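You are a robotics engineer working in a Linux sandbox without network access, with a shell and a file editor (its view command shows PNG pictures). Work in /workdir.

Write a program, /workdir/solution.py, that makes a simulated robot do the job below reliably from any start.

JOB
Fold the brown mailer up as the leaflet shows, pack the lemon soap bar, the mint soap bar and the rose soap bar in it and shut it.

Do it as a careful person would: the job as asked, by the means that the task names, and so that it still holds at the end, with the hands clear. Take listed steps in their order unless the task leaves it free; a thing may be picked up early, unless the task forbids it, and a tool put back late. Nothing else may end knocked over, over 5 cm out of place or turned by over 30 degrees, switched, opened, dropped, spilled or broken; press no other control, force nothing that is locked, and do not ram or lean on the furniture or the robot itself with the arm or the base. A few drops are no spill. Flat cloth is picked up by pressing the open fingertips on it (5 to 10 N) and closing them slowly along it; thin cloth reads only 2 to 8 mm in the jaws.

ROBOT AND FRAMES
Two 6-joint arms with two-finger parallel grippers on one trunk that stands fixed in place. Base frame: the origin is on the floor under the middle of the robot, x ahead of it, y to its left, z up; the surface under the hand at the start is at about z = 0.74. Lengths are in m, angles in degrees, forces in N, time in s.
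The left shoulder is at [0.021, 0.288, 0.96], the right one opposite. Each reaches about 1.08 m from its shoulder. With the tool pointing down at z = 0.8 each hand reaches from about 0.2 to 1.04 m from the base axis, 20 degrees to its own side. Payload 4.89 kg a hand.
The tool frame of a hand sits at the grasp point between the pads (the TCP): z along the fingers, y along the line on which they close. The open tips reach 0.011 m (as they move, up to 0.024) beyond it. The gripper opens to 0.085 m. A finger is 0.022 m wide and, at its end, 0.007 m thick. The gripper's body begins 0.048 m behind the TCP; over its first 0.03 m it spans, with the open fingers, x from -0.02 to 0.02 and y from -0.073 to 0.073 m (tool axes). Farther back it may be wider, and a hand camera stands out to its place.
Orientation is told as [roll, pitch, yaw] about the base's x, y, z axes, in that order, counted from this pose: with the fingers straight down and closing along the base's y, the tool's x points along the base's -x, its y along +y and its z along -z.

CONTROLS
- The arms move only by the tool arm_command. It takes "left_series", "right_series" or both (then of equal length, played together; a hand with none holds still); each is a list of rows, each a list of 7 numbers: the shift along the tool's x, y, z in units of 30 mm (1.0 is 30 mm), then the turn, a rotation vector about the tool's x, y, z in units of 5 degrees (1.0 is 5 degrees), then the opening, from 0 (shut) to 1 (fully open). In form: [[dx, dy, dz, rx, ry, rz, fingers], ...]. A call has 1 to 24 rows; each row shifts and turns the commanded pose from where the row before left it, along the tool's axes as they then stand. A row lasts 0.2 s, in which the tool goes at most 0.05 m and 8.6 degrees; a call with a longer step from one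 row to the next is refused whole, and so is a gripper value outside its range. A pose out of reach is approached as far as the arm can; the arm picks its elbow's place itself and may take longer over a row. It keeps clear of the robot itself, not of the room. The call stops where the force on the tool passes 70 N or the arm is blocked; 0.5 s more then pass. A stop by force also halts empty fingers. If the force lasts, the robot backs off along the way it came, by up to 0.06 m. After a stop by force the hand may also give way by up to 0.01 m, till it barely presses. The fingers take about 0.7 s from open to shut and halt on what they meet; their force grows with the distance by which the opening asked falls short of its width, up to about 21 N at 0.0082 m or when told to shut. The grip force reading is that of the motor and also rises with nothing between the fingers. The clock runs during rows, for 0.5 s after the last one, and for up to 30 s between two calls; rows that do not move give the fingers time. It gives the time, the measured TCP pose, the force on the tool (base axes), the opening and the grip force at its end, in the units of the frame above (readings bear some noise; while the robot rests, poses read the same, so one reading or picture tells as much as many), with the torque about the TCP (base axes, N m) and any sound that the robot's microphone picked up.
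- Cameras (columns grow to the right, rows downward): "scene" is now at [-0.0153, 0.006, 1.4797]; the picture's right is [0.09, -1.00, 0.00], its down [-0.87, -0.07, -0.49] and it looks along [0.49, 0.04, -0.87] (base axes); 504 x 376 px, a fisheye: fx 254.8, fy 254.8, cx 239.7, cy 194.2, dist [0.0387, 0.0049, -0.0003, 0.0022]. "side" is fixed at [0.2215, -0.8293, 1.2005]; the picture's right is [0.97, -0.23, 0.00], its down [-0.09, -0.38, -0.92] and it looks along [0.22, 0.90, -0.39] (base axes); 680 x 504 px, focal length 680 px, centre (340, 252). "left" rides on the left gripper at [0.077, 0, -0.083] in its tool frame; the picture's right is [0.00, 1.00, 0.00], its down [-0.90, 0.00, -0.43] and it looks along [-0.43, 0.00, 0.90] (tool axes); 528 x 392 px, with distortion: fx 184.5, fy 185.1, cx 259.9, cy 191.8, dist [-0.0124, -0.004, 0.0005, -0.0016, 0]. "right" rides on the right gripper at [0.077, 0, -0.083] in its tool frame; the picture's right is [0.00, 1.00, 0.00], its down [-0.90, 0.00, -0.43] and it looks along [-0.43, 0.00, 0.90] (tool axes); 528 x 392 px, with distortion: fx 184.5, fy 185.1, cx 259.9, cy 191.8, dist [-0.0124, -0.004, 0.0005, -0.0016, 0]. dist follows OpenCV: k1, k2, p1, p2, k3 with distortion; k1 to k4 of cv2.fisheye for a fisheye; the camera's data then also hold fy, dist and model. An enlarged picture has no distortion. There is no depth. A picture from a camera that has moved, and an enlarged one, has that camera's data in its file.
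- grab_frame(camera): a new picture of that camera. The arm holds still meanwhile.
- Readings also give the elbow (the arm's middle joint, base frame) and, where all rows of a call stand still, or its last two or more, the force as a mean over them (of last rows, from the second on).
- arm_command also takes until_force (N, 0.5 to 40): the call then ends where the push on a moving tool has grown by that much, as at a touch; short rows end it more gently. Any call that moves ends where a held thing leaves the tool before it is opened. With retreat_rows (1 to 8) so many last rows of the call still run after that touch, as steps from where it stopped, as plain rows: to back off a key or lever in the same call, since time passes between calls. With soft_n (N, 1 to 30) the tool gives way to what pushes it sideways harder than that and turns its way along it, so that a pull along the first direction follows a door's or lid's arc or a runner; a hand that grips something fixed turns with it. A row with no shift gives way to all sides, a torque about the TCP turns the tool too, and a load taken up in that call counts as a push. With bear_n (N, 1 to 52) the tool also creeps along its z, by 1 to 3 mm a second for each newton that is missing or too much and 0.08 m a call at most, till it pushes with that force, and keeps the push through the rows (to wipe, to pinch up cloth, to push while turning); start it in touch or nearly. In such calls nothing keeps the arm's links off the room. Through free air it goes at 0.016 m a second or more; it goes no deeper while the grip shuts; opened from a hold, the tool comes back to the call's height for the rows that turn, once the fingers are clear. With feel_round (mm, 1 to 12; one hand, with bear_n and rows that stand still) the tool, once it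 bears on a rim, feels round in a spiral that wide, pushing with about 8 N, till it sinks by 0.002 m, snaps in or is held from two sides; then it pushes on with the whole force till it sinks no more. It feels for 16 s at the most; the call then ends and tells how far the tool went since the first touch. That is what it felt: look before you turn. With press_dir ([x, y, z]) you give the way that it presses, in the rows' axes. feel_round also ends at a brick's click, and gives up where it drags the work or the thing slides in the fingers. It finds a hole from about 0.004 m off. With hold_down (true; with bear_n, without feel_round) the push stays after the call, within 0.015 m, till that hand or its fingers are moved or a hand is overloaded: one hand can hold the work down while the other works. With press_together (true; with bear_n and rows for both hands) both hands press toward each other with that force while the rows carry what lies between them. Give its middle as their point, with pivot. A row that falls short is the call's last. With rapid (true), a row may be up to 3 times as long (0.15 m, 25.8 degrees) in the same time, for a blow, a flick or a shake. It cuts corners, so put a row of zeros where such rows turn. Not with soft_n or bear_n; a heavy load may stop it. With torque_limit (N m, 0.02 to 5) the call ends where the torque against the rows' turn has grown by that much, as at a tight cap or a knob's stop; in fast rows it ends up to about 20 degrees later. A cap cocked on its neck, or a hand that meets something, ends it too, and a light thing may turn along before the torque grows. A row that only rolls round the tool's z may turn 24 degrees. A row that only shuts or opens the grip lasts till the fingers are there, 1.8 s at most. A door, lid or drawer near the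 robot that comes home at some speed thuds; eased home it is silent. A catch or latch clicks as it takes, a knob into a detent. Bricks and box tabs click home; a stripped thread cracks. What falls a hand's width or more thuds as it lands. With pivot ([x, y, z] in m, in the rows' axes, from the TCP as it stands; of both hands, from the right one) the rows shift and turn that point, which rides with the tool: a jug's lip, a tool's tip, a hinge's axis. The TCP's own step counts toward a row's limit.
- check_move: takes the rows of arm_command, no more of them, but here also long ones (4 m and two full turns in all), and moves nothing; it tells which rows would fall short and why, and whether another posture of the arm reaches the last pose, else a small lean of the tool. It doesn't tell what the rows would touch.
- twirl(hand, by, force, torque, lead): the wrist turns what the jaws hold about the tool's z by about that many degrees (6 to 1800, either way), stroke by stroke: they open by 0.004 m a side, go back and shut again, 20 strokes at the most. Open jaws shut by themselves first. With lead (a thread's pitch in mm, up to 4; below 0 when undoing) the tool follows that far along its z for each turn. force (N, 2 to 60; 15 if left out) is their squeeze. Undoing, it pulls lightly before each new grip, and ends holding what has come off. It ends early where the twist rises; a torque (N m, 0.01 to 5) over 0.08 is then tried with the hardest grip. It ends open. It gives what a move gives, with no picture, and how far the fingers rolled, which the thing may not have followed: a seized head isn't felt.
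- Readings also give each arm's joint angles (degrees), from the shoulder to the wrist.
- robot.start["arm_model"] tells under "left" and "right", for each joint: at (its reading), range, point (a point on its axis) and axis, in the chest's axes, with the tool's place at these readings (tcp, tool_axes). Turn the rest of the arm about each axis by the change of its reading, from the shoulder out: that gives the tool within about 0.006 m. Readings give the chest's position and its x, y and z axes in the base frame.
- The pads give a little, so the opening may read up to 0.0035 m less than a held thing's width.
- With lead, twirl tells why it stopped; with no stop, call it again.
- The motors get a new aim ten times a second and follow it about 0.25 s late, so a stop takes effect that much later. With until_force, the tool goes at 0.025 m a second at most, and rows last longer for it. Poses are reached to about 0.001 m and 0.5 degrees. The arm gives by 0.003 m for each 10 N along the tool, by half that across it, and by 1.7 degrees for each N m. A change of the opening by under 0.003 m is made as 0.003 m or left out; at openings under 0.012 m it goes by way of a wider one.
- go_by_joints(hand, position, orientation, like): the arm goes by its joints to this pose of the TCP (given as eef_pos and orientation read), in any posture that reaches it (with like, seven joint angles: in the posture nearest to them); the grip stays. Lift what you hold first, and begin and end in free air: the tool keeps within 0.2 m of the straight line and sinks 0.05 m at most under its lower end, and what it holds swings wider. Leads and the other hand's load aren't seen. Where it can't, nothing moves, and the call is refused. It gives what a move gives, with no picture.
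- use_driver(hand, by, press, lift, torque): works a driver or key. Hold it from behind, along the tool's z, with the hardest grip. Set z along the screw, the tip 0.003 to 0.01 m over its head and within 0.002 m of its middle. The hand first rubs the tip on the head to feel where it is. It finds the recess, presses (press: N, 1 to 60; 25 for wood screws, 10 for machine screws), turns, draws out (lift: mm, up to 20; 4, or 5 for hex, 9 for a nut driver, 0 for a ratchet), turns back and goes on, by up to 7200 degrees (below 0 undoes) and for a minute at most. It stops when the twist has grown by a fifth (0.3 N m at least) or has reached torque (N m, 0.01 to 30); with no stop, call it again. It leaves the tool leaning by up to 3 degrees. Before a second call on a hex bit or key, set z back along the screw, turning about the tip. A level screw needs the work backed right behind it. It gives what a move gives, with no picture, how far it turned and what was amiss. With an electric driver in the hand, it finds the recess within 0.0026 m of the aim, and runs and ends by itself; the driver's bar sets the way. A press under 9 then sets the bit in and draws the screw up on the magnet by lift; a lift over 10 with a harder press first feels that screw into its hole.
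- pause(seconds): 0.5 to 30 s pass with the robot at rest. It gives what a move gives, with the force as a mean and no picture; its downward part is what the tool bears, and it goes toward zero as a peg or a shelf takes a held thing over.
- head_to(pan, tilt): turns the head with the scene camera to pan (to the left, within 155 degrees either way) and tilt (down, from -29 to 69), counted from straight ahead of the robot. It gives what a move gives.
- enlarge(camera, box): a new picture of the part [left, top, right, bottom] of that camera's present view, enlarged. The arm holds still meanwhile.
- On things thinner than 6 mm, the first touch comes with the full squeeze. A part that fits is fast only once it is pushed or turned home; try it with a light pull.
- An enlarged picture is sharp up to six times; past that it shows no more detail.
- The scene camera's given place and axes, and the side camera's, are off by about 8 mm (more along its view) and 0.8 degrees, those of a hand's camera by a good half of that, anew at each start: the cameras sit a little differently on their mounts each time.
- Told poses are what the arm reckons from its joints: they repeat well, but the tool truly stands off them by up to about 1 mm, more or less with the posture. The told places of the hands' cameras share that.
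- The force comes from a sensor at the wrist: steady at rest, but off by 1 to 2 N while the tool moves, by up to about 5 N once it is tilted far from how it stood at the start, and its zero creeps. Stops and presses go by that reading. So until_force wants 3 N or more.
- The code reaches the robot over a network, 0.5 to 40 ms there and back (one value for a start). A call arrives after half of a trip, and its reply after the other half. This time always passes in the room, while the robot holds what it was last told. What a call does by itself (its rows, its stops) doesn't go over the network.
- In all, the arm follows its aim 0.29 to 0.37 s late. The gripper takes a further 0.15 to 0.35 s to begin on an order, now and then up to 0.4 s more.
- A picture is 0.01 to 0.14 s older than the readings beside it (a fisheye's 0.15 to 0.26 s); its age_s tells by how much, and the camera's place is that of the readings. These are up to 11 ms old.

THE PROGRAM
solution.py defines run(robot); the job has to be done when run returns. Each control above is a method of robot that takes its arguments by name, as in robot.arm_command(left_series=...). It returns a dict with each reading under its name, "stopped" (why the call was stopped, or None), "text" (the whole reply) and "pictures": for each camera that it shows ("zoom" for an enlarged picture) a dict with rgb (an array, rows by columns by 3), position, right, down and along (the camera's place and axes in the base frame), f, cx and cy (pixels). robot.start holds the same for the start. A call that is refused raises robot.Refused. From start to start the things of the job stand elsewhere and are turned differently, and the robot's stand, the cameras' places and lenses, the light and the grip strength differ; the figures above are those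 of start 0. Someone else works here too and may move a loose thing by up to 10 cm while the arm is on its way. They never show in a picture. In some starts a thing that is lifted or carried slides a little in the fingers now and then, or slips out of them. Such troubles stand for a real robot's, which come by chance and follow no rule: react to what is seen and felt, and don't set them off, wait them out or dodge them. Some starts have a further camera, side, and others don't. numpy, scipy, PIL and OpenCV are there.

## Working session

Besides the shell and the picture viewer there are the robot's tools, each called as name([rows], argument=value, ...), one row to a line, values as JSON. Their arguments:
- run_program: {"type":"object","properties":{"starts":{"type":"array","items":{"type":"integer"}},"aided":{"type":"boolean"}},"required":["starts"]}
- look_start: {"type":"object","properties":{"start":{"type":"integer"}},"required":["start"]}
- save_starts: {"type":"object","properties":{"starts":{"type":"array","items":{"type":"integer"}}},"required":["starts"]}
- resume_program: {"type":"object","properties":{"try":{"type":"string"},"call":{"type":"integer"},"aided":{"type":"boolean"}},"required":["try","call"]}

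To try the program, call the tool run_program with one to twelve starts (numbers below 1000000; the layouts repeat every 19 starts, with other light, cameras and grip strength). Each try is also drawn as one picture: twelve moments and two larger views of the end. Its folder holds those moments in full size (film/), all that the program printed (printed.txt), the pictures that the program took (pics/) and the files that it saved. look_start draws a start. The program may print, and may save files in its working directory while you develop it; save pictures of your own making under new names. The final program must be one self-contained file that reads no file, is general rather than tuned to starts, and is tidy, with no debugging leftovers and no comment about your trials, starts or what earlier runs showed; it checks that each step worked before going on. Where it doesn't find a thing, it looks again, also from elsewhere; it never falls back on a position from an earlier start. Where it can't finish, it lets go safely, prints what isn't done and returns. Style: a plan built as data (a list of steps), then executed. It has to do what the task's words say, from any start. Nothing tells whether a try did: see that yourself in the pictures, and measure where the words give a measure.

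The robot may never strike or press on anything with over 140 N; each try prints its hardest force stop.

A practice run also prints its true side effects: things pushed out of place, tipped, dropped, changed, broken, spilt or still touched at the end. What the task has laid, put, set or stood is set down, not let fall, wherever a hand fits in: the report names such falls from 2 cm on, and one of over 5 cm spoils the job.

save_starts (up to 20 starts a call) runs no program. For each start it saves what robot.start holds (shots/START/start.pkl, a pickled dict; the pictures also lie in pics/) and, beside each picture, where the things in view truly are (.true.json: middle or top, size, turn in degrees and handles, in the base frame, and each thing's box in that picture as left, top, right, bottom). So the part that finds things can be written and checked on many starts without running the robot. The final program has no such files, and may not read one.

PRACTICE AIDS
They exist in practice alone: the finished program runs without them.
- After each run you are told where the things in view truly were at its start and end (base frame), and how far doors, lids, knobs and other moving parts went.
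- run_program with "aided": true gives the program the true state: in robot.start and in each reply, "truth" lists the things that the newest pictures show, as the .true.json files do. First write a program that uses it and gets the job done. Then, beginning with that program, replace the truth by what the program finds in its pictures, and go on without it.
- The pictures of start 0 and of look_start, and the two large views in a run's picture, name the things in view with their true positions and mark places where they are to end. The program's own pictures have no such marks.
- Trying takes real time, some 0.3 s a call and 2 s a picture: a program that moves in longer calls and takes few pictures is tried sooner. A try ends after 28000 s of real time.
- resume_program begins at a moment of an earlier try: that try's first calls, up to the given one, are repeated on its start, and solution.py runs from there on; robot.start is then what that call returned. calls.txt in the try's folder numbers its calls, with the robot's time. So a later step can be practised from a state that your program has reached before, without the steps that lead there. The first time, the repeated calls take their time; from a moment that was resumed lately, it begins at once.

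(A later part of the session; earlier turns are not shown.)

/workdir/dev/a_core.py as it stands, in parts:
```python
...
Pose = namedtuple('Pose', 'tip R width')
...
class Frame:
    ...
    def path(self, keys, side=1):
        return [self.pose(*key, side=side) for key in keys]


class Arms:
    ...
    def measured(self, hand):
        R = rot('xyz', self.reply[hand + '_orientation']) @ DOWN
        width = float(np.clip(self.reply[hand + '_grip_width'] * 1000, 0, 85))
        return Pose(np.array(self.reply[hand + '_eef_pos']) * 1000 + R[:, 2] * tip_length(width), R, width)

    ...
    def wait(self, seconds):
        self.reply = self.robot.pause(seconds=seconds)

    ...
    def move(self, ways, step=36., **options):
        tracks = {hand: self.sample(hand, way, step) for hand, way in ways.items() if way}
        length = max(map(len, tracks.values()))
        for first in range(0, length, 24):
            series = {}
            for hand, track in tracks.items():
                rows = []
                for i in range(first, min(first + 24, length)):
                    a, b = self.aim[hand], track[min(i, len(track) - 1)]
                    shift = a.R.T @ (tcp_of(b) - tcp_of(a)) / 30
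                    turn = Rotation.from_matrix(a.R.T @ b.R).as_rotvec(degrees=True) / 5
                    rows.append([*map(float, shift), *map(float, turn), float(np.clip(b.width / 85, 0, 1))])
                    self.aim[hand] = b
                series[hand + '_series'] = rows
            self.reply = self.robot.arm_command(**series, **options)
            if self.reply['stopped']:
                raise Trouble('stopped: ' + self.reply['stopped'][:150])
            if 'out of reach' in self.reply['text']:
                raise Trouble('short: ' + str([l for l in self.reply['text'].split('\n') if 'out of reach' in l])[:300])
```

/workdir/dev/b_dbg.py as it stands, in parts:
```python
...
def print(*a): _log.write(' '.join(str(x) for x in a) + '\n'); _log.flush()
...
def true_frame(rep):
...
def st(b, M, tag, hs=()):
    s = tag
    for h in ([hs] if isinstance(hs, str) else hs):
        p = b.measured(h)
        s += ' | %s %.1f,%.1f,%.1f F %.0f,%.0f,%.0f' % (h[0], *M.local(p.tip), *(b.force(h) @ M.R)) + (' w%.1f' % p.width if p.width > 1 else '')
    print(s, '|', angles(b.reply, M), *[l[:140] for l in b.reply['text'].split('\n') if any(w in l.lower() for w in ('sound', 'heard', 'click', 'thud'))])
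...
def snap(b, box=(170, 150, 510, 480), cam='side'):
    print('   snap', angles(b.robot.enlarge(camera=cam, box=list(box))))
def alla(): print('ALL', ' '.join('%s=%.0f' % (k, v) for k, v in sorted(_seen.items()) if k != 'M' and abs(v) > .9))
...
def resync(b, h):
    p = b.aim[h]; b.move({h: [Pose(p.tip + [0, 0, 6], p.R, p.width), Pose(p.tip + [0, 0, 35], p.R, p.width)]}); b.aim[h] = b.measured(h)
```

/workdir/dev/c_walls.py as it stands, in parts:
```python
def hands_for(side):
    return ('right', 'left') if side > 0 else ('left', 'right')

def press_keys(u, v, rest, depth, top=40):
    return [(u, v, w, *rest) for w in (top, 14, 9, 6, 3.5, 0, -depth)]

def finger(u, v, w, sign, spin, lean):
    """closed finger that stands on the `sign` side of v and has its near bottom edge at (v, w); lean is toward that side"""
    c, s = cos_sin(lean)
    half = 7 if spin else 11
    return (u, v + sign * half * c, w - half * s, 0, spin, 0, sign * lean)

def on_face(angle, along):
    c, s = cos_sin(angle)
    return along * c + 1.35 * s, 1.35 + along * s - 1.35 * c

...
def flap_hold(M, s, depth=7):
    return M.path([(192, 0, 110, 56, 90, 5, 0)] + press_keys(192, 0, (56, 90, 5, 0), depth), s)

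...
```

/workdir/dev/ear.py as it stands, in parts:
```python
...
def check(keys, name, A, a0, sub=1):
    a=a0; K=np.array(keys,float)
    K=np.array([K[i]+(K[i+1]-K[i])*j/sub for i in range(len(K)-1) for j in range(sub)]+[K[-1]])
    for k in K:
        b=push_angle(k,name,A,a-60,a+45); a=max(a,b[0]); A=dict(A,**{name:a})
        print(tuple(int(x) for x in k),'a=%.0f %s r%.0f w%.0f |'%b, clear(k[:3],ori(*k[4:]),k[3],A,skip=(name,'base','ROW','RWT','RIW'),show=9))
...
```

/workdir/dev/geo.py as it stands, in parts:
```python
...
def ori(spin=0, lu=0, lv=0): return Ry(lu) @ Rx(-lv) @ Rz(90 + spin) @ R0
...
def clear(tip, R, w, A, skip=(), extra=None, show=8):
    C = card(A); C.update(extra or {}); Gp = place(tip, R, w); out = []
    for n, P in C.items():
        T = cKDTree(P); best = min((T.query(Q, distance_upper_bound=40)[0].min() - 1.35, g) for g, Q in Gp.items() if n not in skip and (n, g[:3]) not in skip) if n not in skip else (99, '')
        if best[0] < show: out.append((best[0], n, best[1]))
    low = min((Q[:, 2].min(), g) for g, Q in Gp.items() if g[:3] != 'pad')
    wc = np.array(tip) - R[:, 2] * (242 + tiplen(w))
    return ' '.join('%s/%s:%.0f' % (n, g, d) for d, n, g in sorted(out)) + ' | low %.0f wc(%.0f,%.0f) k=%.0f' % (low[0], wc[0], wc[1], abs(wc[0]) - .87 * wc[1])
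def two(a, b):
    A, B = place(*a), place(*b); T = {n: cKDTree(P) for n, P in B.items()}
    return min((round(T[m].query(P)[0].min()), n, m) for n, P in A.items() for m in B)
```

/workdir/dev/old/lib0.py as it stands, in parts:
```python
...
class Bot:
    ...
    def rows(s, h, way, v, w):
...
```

```bash
cd /workdir; cat > dev/d_ears.py <<'E'
BACK_EAR = [(175, 42, 60, 85, 90, 10, 4), (163, 46, 24, 85, 90, 13, 4), (138, 46, 18, 85, 90, 17, 2), (136, 24, 18, 72, 90, 18, 0), (130, 17, 18, 48, 90, 18, -2), (121, 16, 18, 30, 90, 17, -3),
            (110, 12, 18, 26, 90, 16, -4), (96, 12, 17, 26, 90, 15, -5), (90, 13, 16, 24, 85, 14, -6), (84, 22, 14, 0, 60, 12, -8), (73, 25, 14, 0, 45, 7, -9), (63, 31, 14, 0, 45, 2, -10)]
FRONT_EAR = [(142, -100, 66, 0, 45, 8, 8), (137, -98, 18, 0, 45, 10, 8), (136, -64, 17, 0, 45, 14, 8), (130, -48, 16, 0, 45, 16, 8), (119, -35, 16, 0, 45, 18, 8), (104, -26, 15, 0, 45, 20, 9), (88, -23, 15, 0, 45, 21, 10), (74, -22, 15, 0, 45, 20, 11), (61, -26, 15, 0, 45, 18, 12)]

def lean_back(b, M, s):
    W, Hh = hands_for(s)
    b.move({W: M.path([(170, -10, 190, 0, 45, 0, 0), (55, 10, 185, 0, 0, 0, 0), (55, 45, 180, 0, 0, 0, 0), (55, 99, 180, 0, 0, 0, 0), (55, 99, 180, 0, 0, 0, 0), (70, 50, 180, 0, 10, 0, 0), (170, 30, 150, 60, 70, 5, 0)], s)}, step=30); st(b, M, 'leaned')

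def fold_ears(b, M, s):
    W, Hh = hands_for(s)
    go = lambda keys, **k: b.move({W: M.path(keys, s)}, **k)
    go(BACK_EAR[:3]); st(b, M, 'behind', W)
    go(BACK_EAR[3:9]); st(b, M, 'e110', W)
    go(BACK_EAR[9:]); st(b, M, 'max', W)
    b.wait(12); st(b, M, 'dwell')
    go([BACK_EAR[-2], (88, 22, 14, 0, 45, 14, -8), (102, 22, 15, 0, 48, 20, -6), (122, 10, 18, 0, 45, 16, -6), (155, -10, 40, 0, 45, 10, -2), (165, -20, 70, 0, 45, 6, 2), (160, -90, 72, 0, 45, 5, 8)]); st(b, M, 'done')
    go(FRONT_EAR[:7]); st(b, M, 'e120', W)
    go(FRONT_EAR[7:]); st(b, M, 'max', W)
    b.wait(12); st(b, M, 'dwell')
    go(FRONT_EAR[-2:-5:-1] + [(125, -15, 20, 0, 45, 16, 4), (160, -5, 50, 0, 60, 10, 0), (192, 0, 70, 30, 80, 5, 0)]); st(b, M, 'done')

def right_walls(b, M, s):
    W, Hh = hands_for(s)
    go = lambda keys, **k: b.move({W: M.path(keys, s)}, **k)
    key = lambda r, w, lean: finger(10, 51.7 + r, w, 1, 90, lean)
    go([(205, 40, 110, 0, 90, 0, 0), (205, 190, 110, 0, 90, 0, 10), (100, 200, 75, 0, 90, 0, 25), (10, 170, 60, 0, 90, 0, 35)] + [key(*on_face(a, 54), l) for a, l in ((52, 44), (65, 40), (78, 34), (87, 32), (93, 32))]); st(b, M, 'back up', W)
    go([key(*on_face(80, 54), 32), (10, 125, 60, 0, 90, 0, 20), (30, 150, 80, 0, 90, 0, 5), (200, 150, 110, 0, 90, 0, 0), (205, 0, 110, 0, 45, 0, 0), (130, -100, 110, 0, 0, 0, 5)]); st(b, M, 'round')
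    key = lambda r, w, lean: finger(30, -51.7 - r, w, -1, 0, lean)
    go([key(40, 90, 0), key(40, 50, 0)] + [key(*on_face(a, 52), 3) for a in (70, 80, 88, 93)]); st(b, M, 'front up', W)
    go([key(*on_face(80, 52), 3), key(25, 55, 0), key(25, 100, 0), (170, -40, 120, 0, 0, 0, 0)]); st(b, M, 'done')
E
cat > dev/t.py <<'E'
import sys; sys.path.insert(0,'dev')
from ear import *
exec(open('dev/d_ears.py').read())
for bw in (64,76):
    A=dict(FW=86,BW=bw,RBE=-15,RFE=-15); check(BACK_EAR[1:],'RBE',A,-15)
A.update(RBE=92,BW=70,FW=82); check(FRONT_EAR[1:],'RFE',A,-15)
E
python3 dev/t.py | sed 's/| low.*k=/k/'
cat > dev/x.py <<'E'
def main(b):
    M = true_frame(b.reply); st(b, M, 'start')
    lean_back(b, M, -1); fold_ears(b, M, -1)
    resync(b, 'right')
    b.move({'left': flap_hold(M, -1)[1:], 'right': M.path([(195, 0, 100, 56, 90, 5, 0)])}); st(b, M, 'hold', 'left')
    fold_ears(b, true_frame(b.reply), 1); right_walls(b, true_frame(b.reply), 1); snap(b, (140, 90, 360, 260), 'scene')
E
dev/mk
```

```text
(163, 46, 24, 85, 90, 13, 4) a=-99  r0 w0 |  k164
(138, 46, 18, 85, 90, 17, 2) a=-22 pad- r46 w36 | RLW/palm:8 k164
(136, 24, 18, 72, 90, 18, 0) a=18 pad- r46 w49 |  k195
(130, 17, 18, 48, 90, 18, -2) a=40 pad- r49 w47 |  k204
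(121, 16, 18, 30, 90, 17, -3) a=56 pad- r48 w46 |  k197
(110, 12, 18, 26, 90, 16, -4) a=76 pad- r34 w22 |  k189
(96, 12, 17, 26, 90, 15, -5) a=102 pad- r27 w22 |  k174
(90, 13, 16, 24, 85, 14, -6) a=112 pad- r27 w20 |  k167
(84, 22, 14, 0, 60, 12, -8) a=120 pad- r31 w17 |  k152
(73, 25, 14, 0, 45, 7, -9) a=139 pad+ r37 w16 |  k119
(63, 31, 14, 0, 45, 2, -10) a=157 pad- r33 w16 |  k85
(163, 46, 24, 85, 90, 13, 4) a=-99  r0 w0 |  k164
(138, 46, 18, 85, 90, 17, 2) a=-37 pad- r49 w23 | RLW/body:6 k164
(136, 24, 18, 72, 90, 18, 0) a=6 pad- r44 w49 |  k195
(130, 17, 18, 48, 90, 18, -2) a=33 pad- r46 w53 | RLW/link-:7 k204
(121, 16, 18, 30, 90, 17, -3) a=53 pad- r33 w22 | RLW/link-:4 k197
(110, 12, 18, 26, 90, 16, -4) a=75 pad- r32 w22 | RLW/link-:9 k189
(96, 12, 17, 26, 90, 15, -5) a=103 pad- r24 w22 |  k174
(90, 13, 16, 24, 85, 14, -6) a=114 pad- r24 w20 |  k167
(84, 22, 14, 0, 60, 12, -8) a=122 pad+ r38 w17 | RLW/link-:8 k152
(73, 25, 14, 0, 45, 7, -9) a=141 pad- r26 w16 |  k119
(63, 31, 14, 0, 45, 2, -10) a=161 pad- r32 w16 |  k85
(137, -98, 18, 0, 45, 10, 8) a=-99  r0 w0 |  k236
(136, -64, 17, 0, 45, 14, 8) a=12 pad- r49 w43 |  k223
(130, -48, 16, 0, 45, 16, 8) a=31 pad- r49 w25 |  k212
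(119, -35, 16, 0, 45, 18, 8) a=55 pad+ r26 w29 |  k199
(104, -26, 15, 0, 45, 20, 9) a=90 pad+ r29 w28 |  k180
(88, -23, 15, 0, 45, 21, 10) a=116 pad+ r36 w28 |  k162
(74, -22, 15, 0, 45, 20, 11) a=132 pad+ r44 w28 | RBE/link-:6 k138
(61, -26, 15, 0, 45, 18, 12) a=154 pad+ r30 w26 | RBE/link-:1 k116
```

resume_program(try="031_start0", call=24, aided=true)

```text
start 0: the program ran to its end; ended at 192 s after 27 calls; force stops 0; side effects: parcel left inner is still touched; picture: runs/035_start0/film.png
truly, at the start (base frame, m): brown mailer middle [0.353, -0.044, 0.741], turned -96.0 degrees; lemon soap bar middle [0.58, 0.125, 0.748], turned -33.0 degrees; brown mailer inside top [0.357, -0.044, 0.743], turned -96.0 degrees; mint soap bar middle [0.478, -0.254, 0.748], turned 62.0 degrees; rose soap bar middle [0.59, -0.301, 0.748], turned -170.0 degrees; filter housing middle [0.565, -0.503, 0.789], turned -90.0 degrees; blue button middle [0.52, 0.23, 0.747], turned -90.0 degrees; red ringed valve middle [0.45, 0.23, 0.774], turned -90.0 degrees; brown mailer left lid wing middle [0.528, 0.044, 0.741], turned to 0.0 degrees (shut 90.0, open 0.0); filter housing middle [0.475, -0.503, 0.789], turned -90.0 degrees; brown mailer left back ear middle [0.446, 0.06, 0.741], turned to 0.0 degrees (shut 90.0, open 0.0); red button middle [0.52, 0.288, 0.747], turned -90.0 degrees; blue ringed valve middle [0.45, 0.288, 0.774], turned -90.0 degrees; brown mailer left inner wall middle [0.373, 0.149, 0.741], turned to -0.0 degrees (shut 90.0, open 0.0); brown mailer left wall top middle [0.37, 0.115, 0.741], turned to -0.0 degrees (shut 90.0, open 0.0); brown mailer left outer wall middle [0.366, 0.081, 0.741], turned to -0.0 degrees (shut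 90.0, open 0.0)
truly, at the end (base frame, m): brown mailer middle [0.359, -0.043, 0.742], turned -95.0 degrees; lemon soap bar middle [0.58, 0.125, 0.748], turned -33.0 degrees; brown mailer inside top [0.363, -0.043, 0.743], turned -95.0 degrees; mint soap bar middle [0.478, -0.254, 0.748], turned 62.0 degrees; rose soap bar middle [0.59, -0.301, 0.748], turned -170.0 degrees; brown mailer left inner wall middle [0.376, 0.15, 0.741], turned to 0.5 degrees (shut 90.0, open 0.0); brown mailer left wall top middle [0.373, 0.116, 0.741], turned to -0.5 degrees (shut 90.0, open 0.0); brown mailer left outer wall middle [0.37, 0.082, 0.742], turned to -0.0 degrees (shut 90.0, open 0.0); spout ring middle [0.367, 0.255, 0.746], turned -90.0 degrees; brown mailer left front ear middle [0.338, 0.049, 0.772], turned to 91.4 degrees (shut 90.0, open 0.0); brown mailer left back ear middle [0.397, 0.043, 0.772], turned to 91.3 degrees (shut 90.0, open 0.0); red ringed valve middle [0.45, 0.23, 0.774], turned -90.0 degrees; brown mailer right lid wing middle [0.399, -0.151, 0.855], turned to 15.6 degrees (shut 90.0, open 0.0); brown mailer right front ear middle [0.322, -0.13, 0.772], turned to 91.0 degrees (shut 90.0, open 0.0); brown mailer left lid wing middle [0.416, 0.056, 0.855], turned to 17.9 degrees (shut 90.0, open 0.0); brown mailer right wall top middle [0.345, -0.202, 0.742], turned to -0.4 degrees (shut 90.0, open 0.0)
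truly, parts that move: brown mailer left lid wing turns from 90 (shut) to 0 (open) degrees: 0 at the start, 0 to 40.5 on the way, 17.9 at the end; brown mailer left back ear turns from 90 (shut) to 0 (open) degrees: 0 at the start, -12.5 to 154.5 on the way, 91.3 at the end; brown mailer left inner wall turns from 90 (shut) to 0 (open) degrees: -0 at the start, -0 to 0.6 on the way, 0.5 at the end; brown mailer left wall top turns from 90 (shut) to 0 (open) degrees: -0 at the start, -0.5 to -0 on the way, -0.5 at the end; brown mailer left outer wall turns from 90 (shut) to 0 (open) degrees: -0 at the start, -1.9 to 3 on the way, -0 at the end; brown mailer right inner wall turns from 90 (shut) to 0 (open) degrees: 0.5 at the start, 0.5 to 0.6 on the way, 0.5 at the end; brown mailer right wall top turns from 90 (shut) to 0 (open) degrees: -0.5 at the start, -0.6 to -0.4 on the way, -0.4 at the end; brown mailer right outer wall turns from 90 (shut) to 0 (open) degrees: -0 at the start, -1.8 to 2.8 on the way, 0 at the end
```

```bash
cd /workdir; dev/l
```

```text
runs/035_start0
start | LBE=-12 M0.0,0.0/0.0 RBE=-12 RFE=-18
leaned | LFE=-18
behind | l -137.7,45.5,18.1 F -1,-0,-1 w85.0 | 
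e110 | l -91.3,12.4,17.2 F -7,1,1 w24.4 | LBE=106 LLW=40 LOW=-2 M0.7,1.1/-0.3/t3/z746 ROW=3
max | l -62.5,29.3,14.2 F 0,-1,-0 | BW=76 FW=88 LBE=154 LLW=18 M0.7,1.5/-0.4/t1 ROW=0
dwell | M0.7,1.6/-0.4
done | LBE=92 LOW=0
e120 | l -88.1,-23.4,14.9 F -3,-0,-2 | FW=91 LFE=117
max | l -61.1,-27.0,15.4 F -2,-1,-1 | FW=81 LFE=154
dwell | 
done | LFE=92
hold | l -191.8,0.3,2.9 F 2,-3,27 w60.5 | 
behind | r 137.7,46.8,18.0 F 0,-0,-0 w84.9 | M-0.0,-0.0/0.0
e110 | r 91.2,14.0,18.5 F 8,1,2 w23.9 | LOW=3 M-1.7,1.7/0.5/t3/z746 RBE=103 RLW=38 ROW=-2
max | r 63.0,31.5,14.5 F 2,-1,-1 | BW=74 FW=80 LOW=0 M-1.5,2.0/0.5 RBE=154 RLW=16 ROW=-1
dwell | 
done | 
e120 | r 88.4,-22.2,15.9 F 2,-1,-0 | FW=90 RBE=92 RFE=115
max | r 61.1,-25.1,16.1 F 1,2,0 | FW=81 RFE=153
dwell | 
done | 
back up | r 10.5,57.0,52.2 F -1,2,1 | BW=92 M-0.2,-0.1/-0.0
round | RFE=91
front up | r 29.9,-60.7,53.7 F 1,-1,-1 | BW=88 FW=93
done | 
   snap 
ALL BW=88 FW=93 LBE=92 LFE=92 LLW=18 RBE=92 RFE=91 RLW=16
END 192.3
51 192.3 s enlarge
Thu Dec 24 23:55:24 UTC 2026
```

```bash
cd /workdir; python3 - <<'E'
s=open('dev/d_ears.py').read()
s=s.replace("(136, 24, 18, 72, 90, 18, 0), (130, 17, 18, 48, 90, 18, -2), (121, 16, 18, 30, 90, 17, -3),","(138, 20, 18, 66, 90, 18, -3), (133, 10, 18, 44, 90, 18, -6), (122, 12, 18, 28, 90, 17, -7),")
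s=s.replace("(110, 12, 18, 26, 90, 16, -4), (96, 12, 17, 26, 90, 15, -5), (90, 13, 16, 24, 85, 14, -6)","(110, 11, 18, 26, 90, 16, -7), (96, 12, 17, 26, 90, 15, -7), (90, 13, 16, 24, 85, 14, -7)")
s=s.replace("go(BACK_EAR[3:9]); st(b, M, 'e110', W)","go(BACK_EAR[3:5], step=8); st(b, M, 'e35', W)\n    go(BACK_EAR[5:9], step=10); st(b, M, 'e110', W)")
s=s.replace("(55, 99, 180, 0, 0, 0, 0), (55, 99, 180, 0, 0, 0, 0)","(55, 106, 180, 0, 0, 0, 0), (55, 106, 180, 0, 0, 0, 0)")
open('dev/d_ears.py','w').write(s)
s=open('dev/a_core.py').read()
s=s.replace("rows.append([*map(float, shift), *map(float, turn), float(np.clip(b.width / 85, 0, 1))])","opening = track[min(i + 1, len(track) - 1)].width / 85\n                    rows.append([*map(float, shift), *map(float, turn), float(np.clip(opening, 0, 1))])")
open('dev/a_core.py','w').write(s)
E
cat > dev/t.py <<'E'
import sys; sys.path.insert(0,'dev')
from ear import *
exec(open('dev/d_ears.py').read())
for bw in (76,):
    A=dict(FW=86,BW=bw,RBE=-15,RFE=-15); check(BACK_EAR[2:8],'RBE',A,-15,2)
A=dict(FW=88,BW=88,RBE=92,RFE=92,LBE=92,LFE=92)
hold=((-21,1,3),ori(-37,-14,-7),0); print('hold',clear(*hold,A,skip=('base',),show=12))
for k,a in [((54,-12,92,0,0,0,0),dict(ROW=94,RWT=13,RIW=45)),((83,-12,92,58,0,0,0),dict(ROW=94,RWT=13,RIW=45)),((78,-12,64,60,0,0,0),dict(ROW=94,RWT=13,RIW=84)),((75,-12,46,44,0,0,0),dict(ROW=91,RWT=13,RIW=113)),((89.6,-12,16,8,0,0,0),dict(ROW=90,RWT=90,RIW=90))]:
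  for lv in (0,-6):
    p=(k[:3],ori(k[4],k[5],lv),k[3]); print(k,lv,clear(*p,dict(A,**a),skip=('ROW','RWT','RIW','base'),show=12),two(p,hold))
E
python3 dev/t.py | sed 's/| low.*k=/k/'
```

```text
(138, 46, 18, 85, 90, 17, 2) a=-37 pad- r49 w23 | RLW/body:6 k164
(138, 33, 18, 75, 90, 17, 0) a=-8 pad- r47 w45 | RLW/palm:7 k188
(138, 20, 18, 66, 90, 18, -3) a=16 pad- r48 w48 |  k212
(135, 15, 18, 55, 90, 18, -4) a=28 pad- r49 w47 |  k221
(133, 10, 18, 44, 90, 18, -6) a=40 pad- r49 w40 |  k229
(127, 11, 18, 36, 90, 17, -6) a=47 pad- r48 w43 |  k223
(122, 12, 18, 28, 90, 17, -7) a=56 pad- r37 w23 |  k217
(116, 11, 18, 27, 90, 16, -7) a=65 pad- r35 w23 |  k209
(110, 11, 18, 26, 90, 16, -7) a=75 pad- r34 w23 |  k201
(103, 11, 17, 26, 90, 15, -7) a=87 pad- r32 w22 |  k192
(96, 12, 17, 26, 90, 15, -7) a=102 pad- r25 w22 |  k182
hold LBE/link+:10 L/block:10 FW/link-:11 k112
(54, -12, 92, 0, 0, 0, 0) 0  k64 (19, 'link+', 'body')
(54, -12, 92, 0, 0, 0, 0) -6  k89 (18, 'link+', 'body')
(83, -12, 92, 58, 0, 0, 0) 0  k93 (31, 'pad+', 'link-')
(83, -12, 92, 58, 0, 0, 0) -6  k117 (31, 'pad+', 'link-')
(78, -12, 64, 60, 0, 0, 0) 0 L/block:12 RLW/block:12 k88 (16, 'link+', 'link-')
(78, -12, 64, 60, 0, 0, 0) -6  k112 (12, 'link+', 'link-')
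(75, -12, 46, 44, 0, 0, 0) 0 RFE/pad-:7 RBE/pad-:9 RLW/block:11 L/block:11 k85 (15, 'link+', 'link-')
(75, -12, 46, 44, 0, 0, 0) -6 RFE/pad-:7 RBE/pad-:9 k109 (10, 'link+', 'link-')
(89.6, -12, 16, 8, 0, 0, 0) 0 RFE/pad+:1 RBE/pad+:4 RLW/block:10 L/block:10 k100 (19, 'link+', 'link-')
(89.6, -12, 16, 8, 0, 0, 0) -6 RFE/pad+:1 RBE/pad+:4 k124 (15, 'link+', 'link-')
```

```bash
cd /workdir; cat > dev/e_side.py <<'E'
BASE_HOLD = (0, -37, -14, -7)
def base_hold(M, s, depth=4):
    return M.path([(-90, -20, 170, 0, -37, -8, -4), (-43, -10, 92, *BASE_HOLD), (-30, -4, 40, *BASE_HOLD)] + press_keys(-21, 1, BASE_HOLD, depth)[1:], s)
def base_free(M, s):
    return M.path([(-21, 1, 8, *BASE_HOLD), (-30, -4, 40, *BASE_HOLD), (-43, -10, 92, *BASE_HOLD), (-110, -20, 150, 0, -37, -8, -4)], s)

def side_up(b, M, s):
    W, Hh = hands_for(s); V = -12; L = 226.5
    go = lambda keys, **k: b.move({W: M.path(keys, s)}, **k)
    at = lambda u, w, lean=-6: (u + 7, V, w, 0, 0, lean, 0)
    b.move({Hh: base_hold(M, s), W: M.path([at(200, 110), at(L + 7, 70), at(L + 7, 30)], s)}); st(b, M, 'hold', Hh)
    go([at(L + 7, 7), at(L + 6, 3), at(L + 5, 1), at(L + 4, 0), at(L + 1, 0), at(L - 1, 0), at(L - 2.5, 0)]); st(b, M, 'edge', W)
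    go([at(*p) for p in [(224, 1.5), (224, 3), (223.6, 6), (222.2, 12), (219, 22), (213, 33), (205, 44), (197, 51)]]); st(b, M, 'curl', W)
    go([at(*p) for p in [(210, 42), (222, 30), (232, 20), (234, 4)]]); st(b, M, 'off')
    go([at(*p) for p in [(222, 4), (218, 14), (211, 26)]] + [at(*p, 0) for p in [(203, 39), (193, 54), (179, 70), (162, 83), (143, 93)]]); st(b, M, 'mid', W)
    go([at(*p, 0) for p in [(123, 100), (100, 103), (80, 103), (62, 99), (47, 92)]]); st(b, M, 'up', (W, Hh))

def side_roll(b, M, s):
    W, Hh = hands_for(s); V = -12
    go = lambda keys, **k: b.move({W: M.path(keys, s)}, **k)
    ast = lambda ui, uo, w: ((ui + uo) / 2, V, w, uo - ui, 0, 0, 0)
    for pts in ([(54, 75, 92), (54, 95, 92), (54, 112, 92), (54, 112, 92)], [(49, 110, 78), (48, 108, 64)], [(50, 104, 54), (53, 97, 46)], [(62, 95, 34), (72, 95, 24)], [(78, 95, 18)], [(84, 95, 14)], [(89.6, 89.6, 14)] * 3):
        go([ast(*p) for p in pts], step=10); st(b, M, 'a%s' % (pts[-1],), W)
E
cat > dev/x.py <<'E'
def main(b):
    M = true_frame(b.reply); st(b, M, 'start')
    lean_back(b, M, -1); fold_ears(b, M, -1)
    resync(b, 'right')
    b.move({'left': flap_hold(M, -1)[1:], 'right': M.path([(195, 0, 100, 56, 90, 5, 0)])}); st(b, M, 'hold', 'left')
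    fold_ears(b, true_frame(b.reply), 1); right_walls(b, true_frame(b.reply), 1); alla()
    M = true_frame(b.reply)
    b.move({'left': M.path([(192, 0, 20, 56, 90, 5, 0), (190, -10, 120, 20, 70, 0, 0)], -1)})
    side_up(b, M, 1); side_roll(b, true_frame(b.reply), 1); snap(b, (130, 100, 400, 330), 'right'); snap(b, (150, 150, 500, 480))
E
dev/mk
```

```text
(no output)
```

resume_program(try="031_start0", call=24, aided=true)

```text
start 0: the program ran to its end; ended at 196 s after 29 calls; force stops 0; side effects: none; picture: runs/036_start0/film.png
truly, at the start (base frame, m): brown mailer middle [0.353, -0.044, 0.741], turned -96.0 degrees; lemon soap bar middle [0.58, 0.125, 0.748], turned -33.0 degrees; brown mailer inside top [0.357, -0.044, 0.743], turned -96.0 degrees; mint soap bar middle [0.478, -0.254, 0.748], turned 62.0 degrees; rose soap bar middle [0.59, -0.301, 0.748], turned -170.0 degrees; filter housing middle [0.565, -0.503, 0.789], turned -90.0 degrees; blue button middle [0.52, 0.23, 0.747], turned -90.0 degrees; red ringed valve middle [0.45, 0.23, 0.774], turned -90.0 degrees; brown mailer left lid wing middle [0.528, 0.044, 0.741], turned to 0.0 degrees (shut 90.0, open 0.0); filter housing middle [0.475, -0.503, 0.789], turned -90.0 degrees; brown mailer left back ear middle [0.446, 0.06, 0.741], turned to 0.0 degrees (shut 90.0, open 0.0); red button middle [0.52, 0.288, 0.747], turned -90.0 degrees; blue ringed valve middle [0.45, 0.288, 0.774], turned -90.0 degrees; brown mailer left inner wall middle [0.373, 0.149, 0.741], turned to -0.0 degrees (shut 90.0, open 0.0); brown mailer left wall top middle [0.37, 0.115, 0.741], turned to -0.0 degrees (shut 90.0, open 0.0); brown mailer left outer wall middle [0.366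, 0.081, 0.741], turned to -0.0 degrees (shut 90.0, open 0.0)
truly, at the end (base frame, m): brown mailer middle [0.373, -0.044, 0.742], turned -94.0 degrees; lemon soap bar middle [0.58, 0.125, 0.748], turned -33.0 degrees; brown mailer inside top [0.377, -0.045, 0.743], turned -94.0 degrees; mint soap bar middle [0.478, -0.254, 0.748], turned 62.0 degrees; rose soap bar middle [0.59, -0.301, 0.748], turned -170.0 degrees; brown mailer left inner wall middle [0.387, 0.149, 0.742], turned to 0.4 degrees (shut 90.0, open 0.0); brown mailer left wall top middle [0.385, 0.115, 0.742], turned to -0.5 degrees (shut 90.0, open 0.0); brown mailer left lid wing middle [0.436, 0.057, 0.854], turned to 2.7 degrees (shut 90.0, open 0.0); brown mailer left outer wall middle [0.382, 0.08, 0.742], turned to 0.2 degrees (shut 90.0, open 0.0); brown mailer right lid wing middle [0.422, -0.153, 0.855], turned to 1.2 degrees (shut 90.0, open 0.0); brown mailer left back ear middle [0.41, 0.045, 0.773], turned to 85.1 degrees (shut 90.0, open 0.0); brown mailer left front ear middle [0.35, 0.045, 0.772], turned to 98.0 degrees (shut 90.0, open 0.0); red ringed valve middle [0.45, 0.23, 0.774], turned -90.0 degrees; brown mailer right front ear middle [0.337, -0.127, 0.773], turned to 102.2 degrees (shut 90.0, open 0.0); spout ring middle [0.367, 0.255, 0.746], turned -90.0 degrees; brown mailer right wall top middle [0.362, -0.204, 0.742], turned to 1.0 degrees (shut 90.0, open 0.0)
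truly, parts that move: brown mailer left lid wing turns from 90 (shut) to 0 (open) degrees: 0 at the start, 0 to 7.6 on the way, 2.7 at the end; brown mailer left back ear turns from 90 (shut) to 0 (open) degrees: 0 at the start, -12.5 to 144.1 on the way, 85.1 at the end; brown mailer left inner wall turns from 90 (shut) to 0 (open) degrees: -0 at the start, -0 to 3.5 on the way, 0.4 at the end; brown mailer left wall top turns from 90 (shut) to 0 (open) degrees: -0 at the start, -0.7 to 3.7 on the way, -0.5 at the end; brown mailer left outer wall turns from 90 (shut) to 0 (open) degrees: -0 at the start, -16.1 to 5.4 on the way, 0.2 at the end; brown mailer right inner wall turns from 90 (shut) to 0 (open) degrees: 0.5 at the start, 0.4 to 3.2 on the way, 1.1 at the end; brown mailer right wall top turns from 90 (shut) to 0 (open) degrees: -0.5 at the start, -0.6 to 3.4 on the way, 1 at the end; brown mailer right outer wall turns from 90 (shut) to 0 (open) degrees: -0 at the start, -16.1 to 5.2 on the way, -0 at the end
```

```bash
cd /workdir; dev/l; dev/m
```

```text
runs/036_start0
start | LBE=-12 M0.0,0.0/0.0 RBE=-12 RFE=-18
leaned | LFE=-18
behind | l -137.7,45.1,17.6 F -1,-1,-1 w84.9 | 
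e35 | l -133.2,9.5,18.1 F -1,2,-2 w43.9 | LBE=33 M-0.0,-0.2/0.0/t1/z743 ROW=1
e110 | l -94.0,12.1,18.4 F -18,-1,6 w26.5 | LBE=95 LIW=4 LLW=8 LOW=-16 LWT=4 M2.3,4.2/-1.2/t5/z750 ROW=5
max | l -63.1,29.8,14.3 F -1,-0,-1 | BW=78 FW=88 LBE=144 LLW=3 LOW=-3 LWT=1 M2.5,6.8/-1.8/t1/z743 ROW=1
dwell | 
done | LBE=85 LIW=1 LOW=-2 M2.3,6.7/-1.7
e120 | l -88.8,-24.0,15.3 F -3,-0,-1 | FW=90 LFE=123
max | l -60.9,-26.6,15.1 F -2,0,-2 | FW=78 LFE=165
dwell | LFE=164
done | LFE=98
hold | l -191.9,0.0,3.2 F -0,-3,26 w61.2 | LIW=0
behind | r 138.7,45.6,17.7 F 1,-0,-0 w85.0 | M-0.0,-0.0/0.0
e35 | r 133.4,10.3,18.0 F 1,1,-1 w44.9 | LOW=-1 M-0.2,-0.7/-0.1/t1/z744 RBE=30
e110 | r 93.5,14.2,19.3 F 17,0,6 w26.5 | LOW=5 LWT=-0 M-3.3,6.7/1.8/t5/z750 RBE=92 RIW=3 RLW=-4 ROW=-16 RWT=3
max | r 63.6,31.1,14.1 F 2,-1,-1 | BW=76 FW=77 LOW=0 M-3.6,13.3/3.5 RBE=134 RLW=1 ROW=-1 RWT=1
dwell | 
done | RIW=1
e120 | r 89.1,-22.0,14.9 F 3,1,1 | FW=83 RBE=80 RFE=131
max | r 61.5,-25.1,14.9 F 1,1,0 | FW=73 M-3.7,11.1/2.9 RFE=171
dwell | 
done | RFE=102
back up | r 10.9,57.1,52.4 F -1,2,1 | BW=92 M-0.1,-0.1/-0.0
round | 
front up | r 31.0,-60.7,52.6 F 1,-1,-0 | BW=88 FW=93
done | 
ALL BW=88 FW=93 LBE=85 LFE=98 LLW=3 RBE=80 RFE=102 RIW=1 RLW=1 RWT=1
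TROUBLE stopped: stopped in row 3 (left hand): the held thing left the tool; the commanded pose is now the measured one
at | l -191.7,-7.4,78.0 F -1,0,-0 w20.5 | r 170.8,-41.2,119.8 F -0,1,0 | 
ALL BW=88 FW=93 LBE=85 LFE=98 LLW=3 RBE=80 RFE=102 RIW=1 RLW=1 RWT=1
END 196.3
53 196.3 s arm_command
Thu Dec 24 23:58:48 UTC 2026
```

View /workdir/pics/m.png

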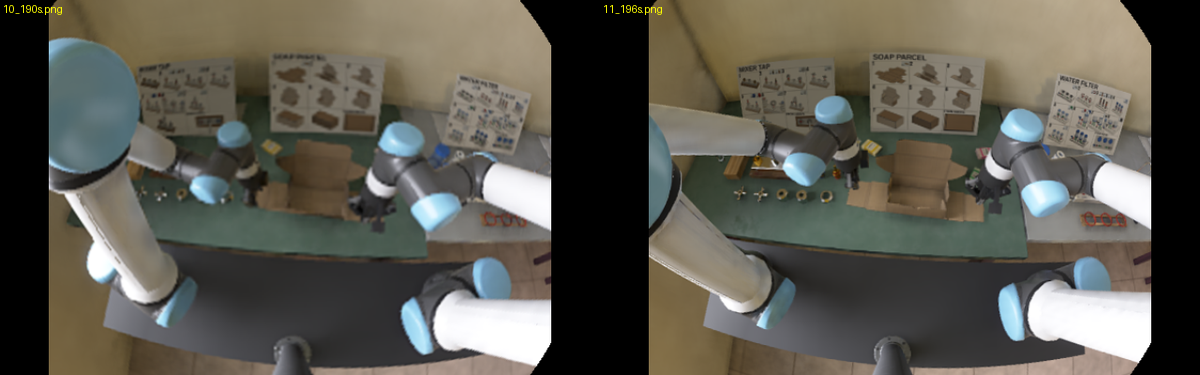

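```bash
cd /workdir; cat > dev/t.py <<'E'
import sys; sys.path.insert(0,'dev')
from ear import *
exec(open('dev/d_ears.py').read())
for h,A in (((-21,1,3,0,-37,-14,-7),dict(LBE=92,LFE=92)),((-26,2,3,0,-37,-15,-4),dict(LBE=92,LFE=92)),((-50,3,3,0,-5,-18,-8),dict(LBE=-12,LFE=-18))):
    A.update(FW=88,BW=76); hold=(h[:3],ori(*h[4:]),0); print('hold',clear(*hold,A,skip=('base',),show=12))
    print([two((k[:3],ori(*k[4:]),k[3]),hold)[0] for k in BACK_EAR[6:]+FRONT_EAR[5:]])
E
python3 dev/t.py
```

```text
hold LBE/link+:8 FW/link-:11 | low 35 wc(-85,-31) k=112
[76, 61, 56, 47, 22, 11, 76, 62, 46, 30]
hold LBE/link+:2 | low 35 wc(-95,-17) k=109
[81, 66, 59, 54, 26, 13, 83, 69, 53, 37]
hold  | low 33 wc(-131,-34) k=161
[104, 88, 78, 73, 50, 33, 108, 95, 79, 63]
```

```bash
cd /workdir; python3 - <<'E'
s=open('dev/d_ears.py').read()
s=s.replace("(73, 25, 14, 0, 45, 7, -9), (63, 31, 14, 0, 45, 2, -10)]","(73, 25, 14, 0, 45, 9, -9), (63, 31, 14, 0, 45, 7, -10)]")
s=s.replace("(160, -5, 50, 0, 60, 10, 0), (192, 0, 70, 30, 80, 5, 0)]","(155, -10, 50, 0, 30, 10, 0), (165, -15, 120, 0, 0, 5, 0)]")
i=s.index("def right_walls")
s=s[:i]+'''def right_walls(b, M, s):
    W, Hh = hands_for(s)
    go = lambda keys, **k: b.move({W: M.path(keys, s)}, **k)
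    key = lambda r, w, lean: finger(60, -51.7 - r, w, -1, 0, lean)
    go([(120, -100, 110, 0, 0, 0, 0), key(40, 90, 0), key(40, 50, 0)] + [key(*on_face(a, 52), 6) for a in (70, 80, 88, 93)]); st(b, M, 'front up', W)
    go([key(*on_face(80, 52), 6), key(25, 55, 0), key(25, 100, 0), (190, -40, 120, 0, 45, 0, 0)])
    key = lambda r, w, lean: finger(40, 51.7 + r, w, 1, 90, lean)
    go([(205, 40, 110, 0, 90, 0, 0), (205, 190, 110, 0, 90, 0, 10), (100, 200, 75, 0, 90, 0, 25), (40, 170, 60, 0, 90, 0, 35)] + [key(*on_face(a, 54), l) for a, l in ((52, 44), (65, 40), (78, 34), (87, 32), (93, 32))]); st(b, M, 'back up', W)
    go([key(*on_face(80, 54), 32), (40, 125, 60, 0, 90, 0, 20), (60, 150, 80, 0, 90, 0, 5), (205, 150, 110, 0, 90, 0, 0), (210, 0, 110, 0, 45, 0, 0)]); st(b, M, 'done')
'''
open('dev/d_ears.py','w').write(s)
s=open('dev/e_side.py').read()
s=s.replace("b.move({Hh: base_hold(M, s), W: M.path([at(200, 110), at(L + 7, 70), at(L + 7, 30)], s)}); st(b, M, 'hold', Hh)","b.move({W: M.path([at(200, 110), at(L + 7, 70), at(L + 7, 30)], s)}); st(b, M, 'hold', Hh)")
open('dev/e_side.py','w').write(s)
E
cat > dev/x.py <<'E'
def main(b):
    M = true_frame(b.reply); st(b, M, 'start')
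    lean_back(b, M, -1)
    p = b.aim['right']; b.move({'right': [Pose(p.tip + [0, 0, 8], p.R, 75), Pose(p.tip + [0, 0, 60], p.R, 75)]}); b.aim['right'] = b.measured('right')
    b.move({'right': M.path([(170, -10, 150, 20, 60, 0, 0)]) + base_hold(M, -1)}); st(b, M, 'hold', 'right')
    fold_ears(b, M, -1)
    M = true_frame(b.reply)
    b.move({'right': base_free(M, -1) + M.path([(175, 10, 140, 60, 70, 5, 0)])})
    b.move({'left': base_hold(M, 1)}); st(b, M, 'hold', 'left')
    fold_ears(b, true_frame(b.reply), 1); right_walls(b, true_frame(b.reply), 1); alla(); print(b.reply['clock'])
    M = true_frame(b.reply)
    side_up(b, M, 1); side_roll(b, true_frame(b.reply), 1); snap(b, (130, 130, 400, 360), 'right'); snap(b, (150, 150, 500, 480))
E
dev/mk
```

```text
(no output)
```

resume_program(try="031_start0", call=24, aided=true)

```text
start 0: the program ran to its end; ended at 228 s after 45 calls; force stops 0; side effects: parcel is still touched; parcel right side is still touched; parcel right inner is still touched; picture: runs/037_start0/film.png
truly, at the start (base frame, m): brown mailer middle [0.353, -0.044, 0.741], turned -96.0 degrees; lemon soap bar middle [0.58, 0.125, 0.748], turned -33.0 degrees; brown mailer inside top [0.357, -0.044, 0.743], turned -96.0 degrees; mint soap bar middle [0.478, -0.254, 0.748], turned 62.0 degrees; rose soap bar middle [0.59, -0.301, 0.748], turned -170.0 degrees; filter housing middle [0.565, -0.503, 0.789], turned -90.0 degrees; blue button middle [0.52, 0.23, 0.747], turned -90.0 degrees; red ringed valve middle [0.45, 0.23, 0.774], turned -90.0 degrees; brown mailer left lid wing middle [0.528, 0.044, 0.741], turned to 0.0 degrees (shut 90.0, open 0.0); filter housing middle [0.475, -0.503, 0.789],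 turned -90.0 degrees; brown mailer left back ear middle [0.446, 0.06, 0.741], turned to 0.0 degrees (shut 90.0, open 0.0); red button middle [0.52, 0.288, 0.747], turned -90.0 degrees; blue ringed valve middle [0.45, 0.288, 0.774], turned -90.0 degrees; brown mailer left inner wall middle [0.373, 0.149, 0.741], turned to -0.0 degrees (shut 90.0, open 0.0); brown mailer left wall top middle [0.37, 0.115, 0.741], turned to -0.0 degrees (shut 90.0, open 0.0); brown mailer left outer wall middle [0.366, 0.081, 0.741], turned to -0.0 degrees (shut 90.0, open 0.0)
truly, at the end (base frame, m): brown mailer middle [0.361, -0.042, 0.741], turned -97.0 degrees; lemon soap bar middle [0.58, 0.125, 0.748], turned -33.0 degrees; brown mailer inside top [0.365, -0.043, 0.743], turned -97.0 degrees; mint soap bar middle [0.478, -0.254, 0.748], turned 62.0 degrees; rose soap bar middle [0.59, -0.301, 0.748], turned -170.0 degrees; brown mailer right inner wall middle [0.351, -0.128, 0.778], turned to 123.1 degrees (shut 90.0, open 0.0); brown mailer right outer wall middle [0.35, -0.135, 0.773], turned to 90.4 degrees (shut 90.0, open 0.0); brown mailer right front ear middle [0.321, -0.128, 0.772], turned to 89.9 degrees (shut 90.0, open 0.0); brown mailer right wall top middle [0.351, -0.131, 0.806], turned to 55.5 degrees (shut 90.0, open 0.0); brown mailer right back ear middle [0.39, -0.136, 0.777], turned to 90.0 degrees (shut 90.0, open 0.0); brown mailer front wall middle [0.309, -0.036, 0.773], turned to 89.1 degrees (shut 90.0, open 0.0); brown mailer left front ear middle [0.342, 0.047, 0.772], turned to 98.0 degrees (shut 90.0, open 0.0); brown mailer back wall middle [0.423, -0.049, 0.771], turned to 70.6 degrees (shut 90.0, open 0.0); brown mailer left back ear middle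 [0.412, 0.045, 0.777], turned to 84.5 degrees (shut 90.0, open 0.0); brown mailer left outer wall middle [0.376, 0.082, 0.742], turned to 0.1 degrees (shut 90.0, open 0.0); brown mailer right lid wing middle [0.419, -0.142, 0.855], turned to 62.8 degrees (shut 90.0, open 0.0)
truly, parts that move: brown mailer left lid wing turns from 90 (shut) to 0 (open) degrees: 0 at the start, 0 to 54.5 on the way, 24 at the end; brown mailer left back ear turns from 90 (shut) to 0 (open) degrees: 0 at the start, -12.5 to 142.3 on the way, 84.5 at the end; brown mailer left inner wall turns from 90 (shut) to 0 (open) degrees: -0 at the start, -0 to 0.3 on the way, 0.3 at the end; brown mailer left wall top turns from 90 (shut) to 0 (open) degrees: -0 at the start, -0 to 0.5 on the way, 0.5 at the end; brown mailer left outer wall turns from 90 (shut) to 0 (open) degrees: -0 at the start, -0 to 0.1 on the way, 0.1 at the end; brown mailer right inner wall turns from 90 (shut) to 0 (open) degrees: 0.5 at the start, 0.3 to 124.9 on the way, 123.1 at the end; brown mailer right wall top turns from 90 (shut) to 0 (open) degrees: -0.5 at the start, -0.5 to 55.5 on the way, 55.5 at the end; brown mailer right outer wall turns from 90 (shut) to 0 (open) degrees: -0 at the start, -0.1 to 90.5 on the way, 90.4 at the end
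```

```bash
cd /workdir; dev/l; dev/m
```

```text
runs/037_start0
start | LBE=-12 M0.0,0.0/0.0 RBE=-12 RFE=-18
leaned | LFE=-18
hold | r 20.8,1.4,5.5 F 4,-3,26 | BW=70 FW=88
behind | l -137.7,44.9,17.5 F -1,-0,-1 w84.9 | 
e35 | l -133.3,9.7,18.0 F -2,1,-2 w43.9 | BW=88 LBE=34
e110 | l -90.2,12.0,16.0 F -3,-1,-1 w24.4 | BW=74 LBE=98 LLW=54 M3.5,4.4/-3.7
max | l -62.7,29.8,13.2 F -2,-0,-1 | L=-1 LBE=141 LLW=24
dwell | LBE=142
done | LBE=85 M2.6,4.0/-3.8
e120 | l -88.5,-23.7,15.0 F -3,0,-0 | LFE=124
max | l -61.3,-26.5,14.3 F -2,1,-1 | FW=78 LFE=165
dwell | 
done | FW=77 LFE=98
hold | l -21.2,0.2,5.1 F -3,-4,25 | M0.2,-0.1/0.2
behind | r 137.6,45.9,18.0 F 1,0,-0 w85.0 | 
e35 | r 133.0,9.9,18.2 F 2,1,-2 w44.4 | BW=89 RBE=33
e110 | r 90.1,12.5,15.6 F 4,0,-1 w23.2 | BW=73 M-2.0,3.1/2.3 RBE=101 RLW=57
max | r 63.1,30.9,13.9 F 1,-1,-1 | RBE=147 RLW=27
dwell | 
done | RBE=88
e120 | r 87.9,-22.7,14.9 F 2,0,1 | FW=90 RFE=121
max | r 60.8,-26.0,15.1 F 2,2,-0 | FW=80 RFE=159
dwell | 
done | FW=79 RFE=95
front up | r 60.5,-61.0,52.1 F 0,-1,-1 | FW=93 M0.3,0.0/-0.0
back up | r 40.3,57.4,51.0 F -1,1,2 | BW=92 FW=89 L=0 TF=-2
done | BW=88
ALL BW=88 FW=89 LBE=85 LFE=98 LLW=24 RBE=88 RFE=95 RLW=27 TF=-2
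204.6
hold | l -20.7,0.0,5.0 F -4,0,25 | 
edge | r 232.9,-11.0,0.7 F 6,2,4 | 
curl | r 206.5,-11.4,52.3 F 8,-1,7 | RIW=44 RWT=9
off | RIW=18 RWT=0
mid | r 149.7,-11.1,93.2 F 2,1,0 | M-4.1,-0.5/-0.1 RIW=46 ROW=37 RWT=14
up | r 54.1,-11.1,91.9 F 1,0,2 | l -22.2,-1.0,5.0 F -8,-2,26 | BW=72 RBE=89 RIW=52 RLW=63 ROW=89
a(54, 112, 92) | r 83.0,-11.1,92.6 F -0,-0,1 w58.9 | M0.0,0.0/0.0 RBE=90 ROW=90 RWT=12
a(48, 108, 64) | r 78.2,-11.2,64.3 F 1,0,1 w61.6 | RIW=87 RWT=13
a(53, 97, 46) | r 75.2,-11.1,45.6 F 1,1,2 w43.9 | RBE=89 RIW=113 ROW=88 RWT=12
a(72, 95, 24) | r 82.2,-10.8,26.7 F -3,0,9 w24.8 | RBE=90 RFE=93 RIW=125 ROW=90 RWT=32
a(78, 95, 18) | r 84.5,-10.5,22.1 F -4,-1,12 w20.0 | RFE=92 RIW=123 RWT=42
a(84, 95, 14) | r 87.6,-10.4,18.4 F -4,-1,13 w14.5 | RFE=90 RWT=50
a(89.6, 89.6, 14) | r 89.7,-10.3,17.0 F 3,2,11 w9.9 | BW=71 RWT=56
   snap 
   snap 
ALL BW=71 FW=89 LBE=85 LFE=98 LLW=24 RBE=90 RFE=90 RIW=123 RLW=63 ROW=90 RWT=56 TF=-2
END 227.5
69 227.5 s enlarge
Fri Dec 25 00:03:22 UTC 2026
```

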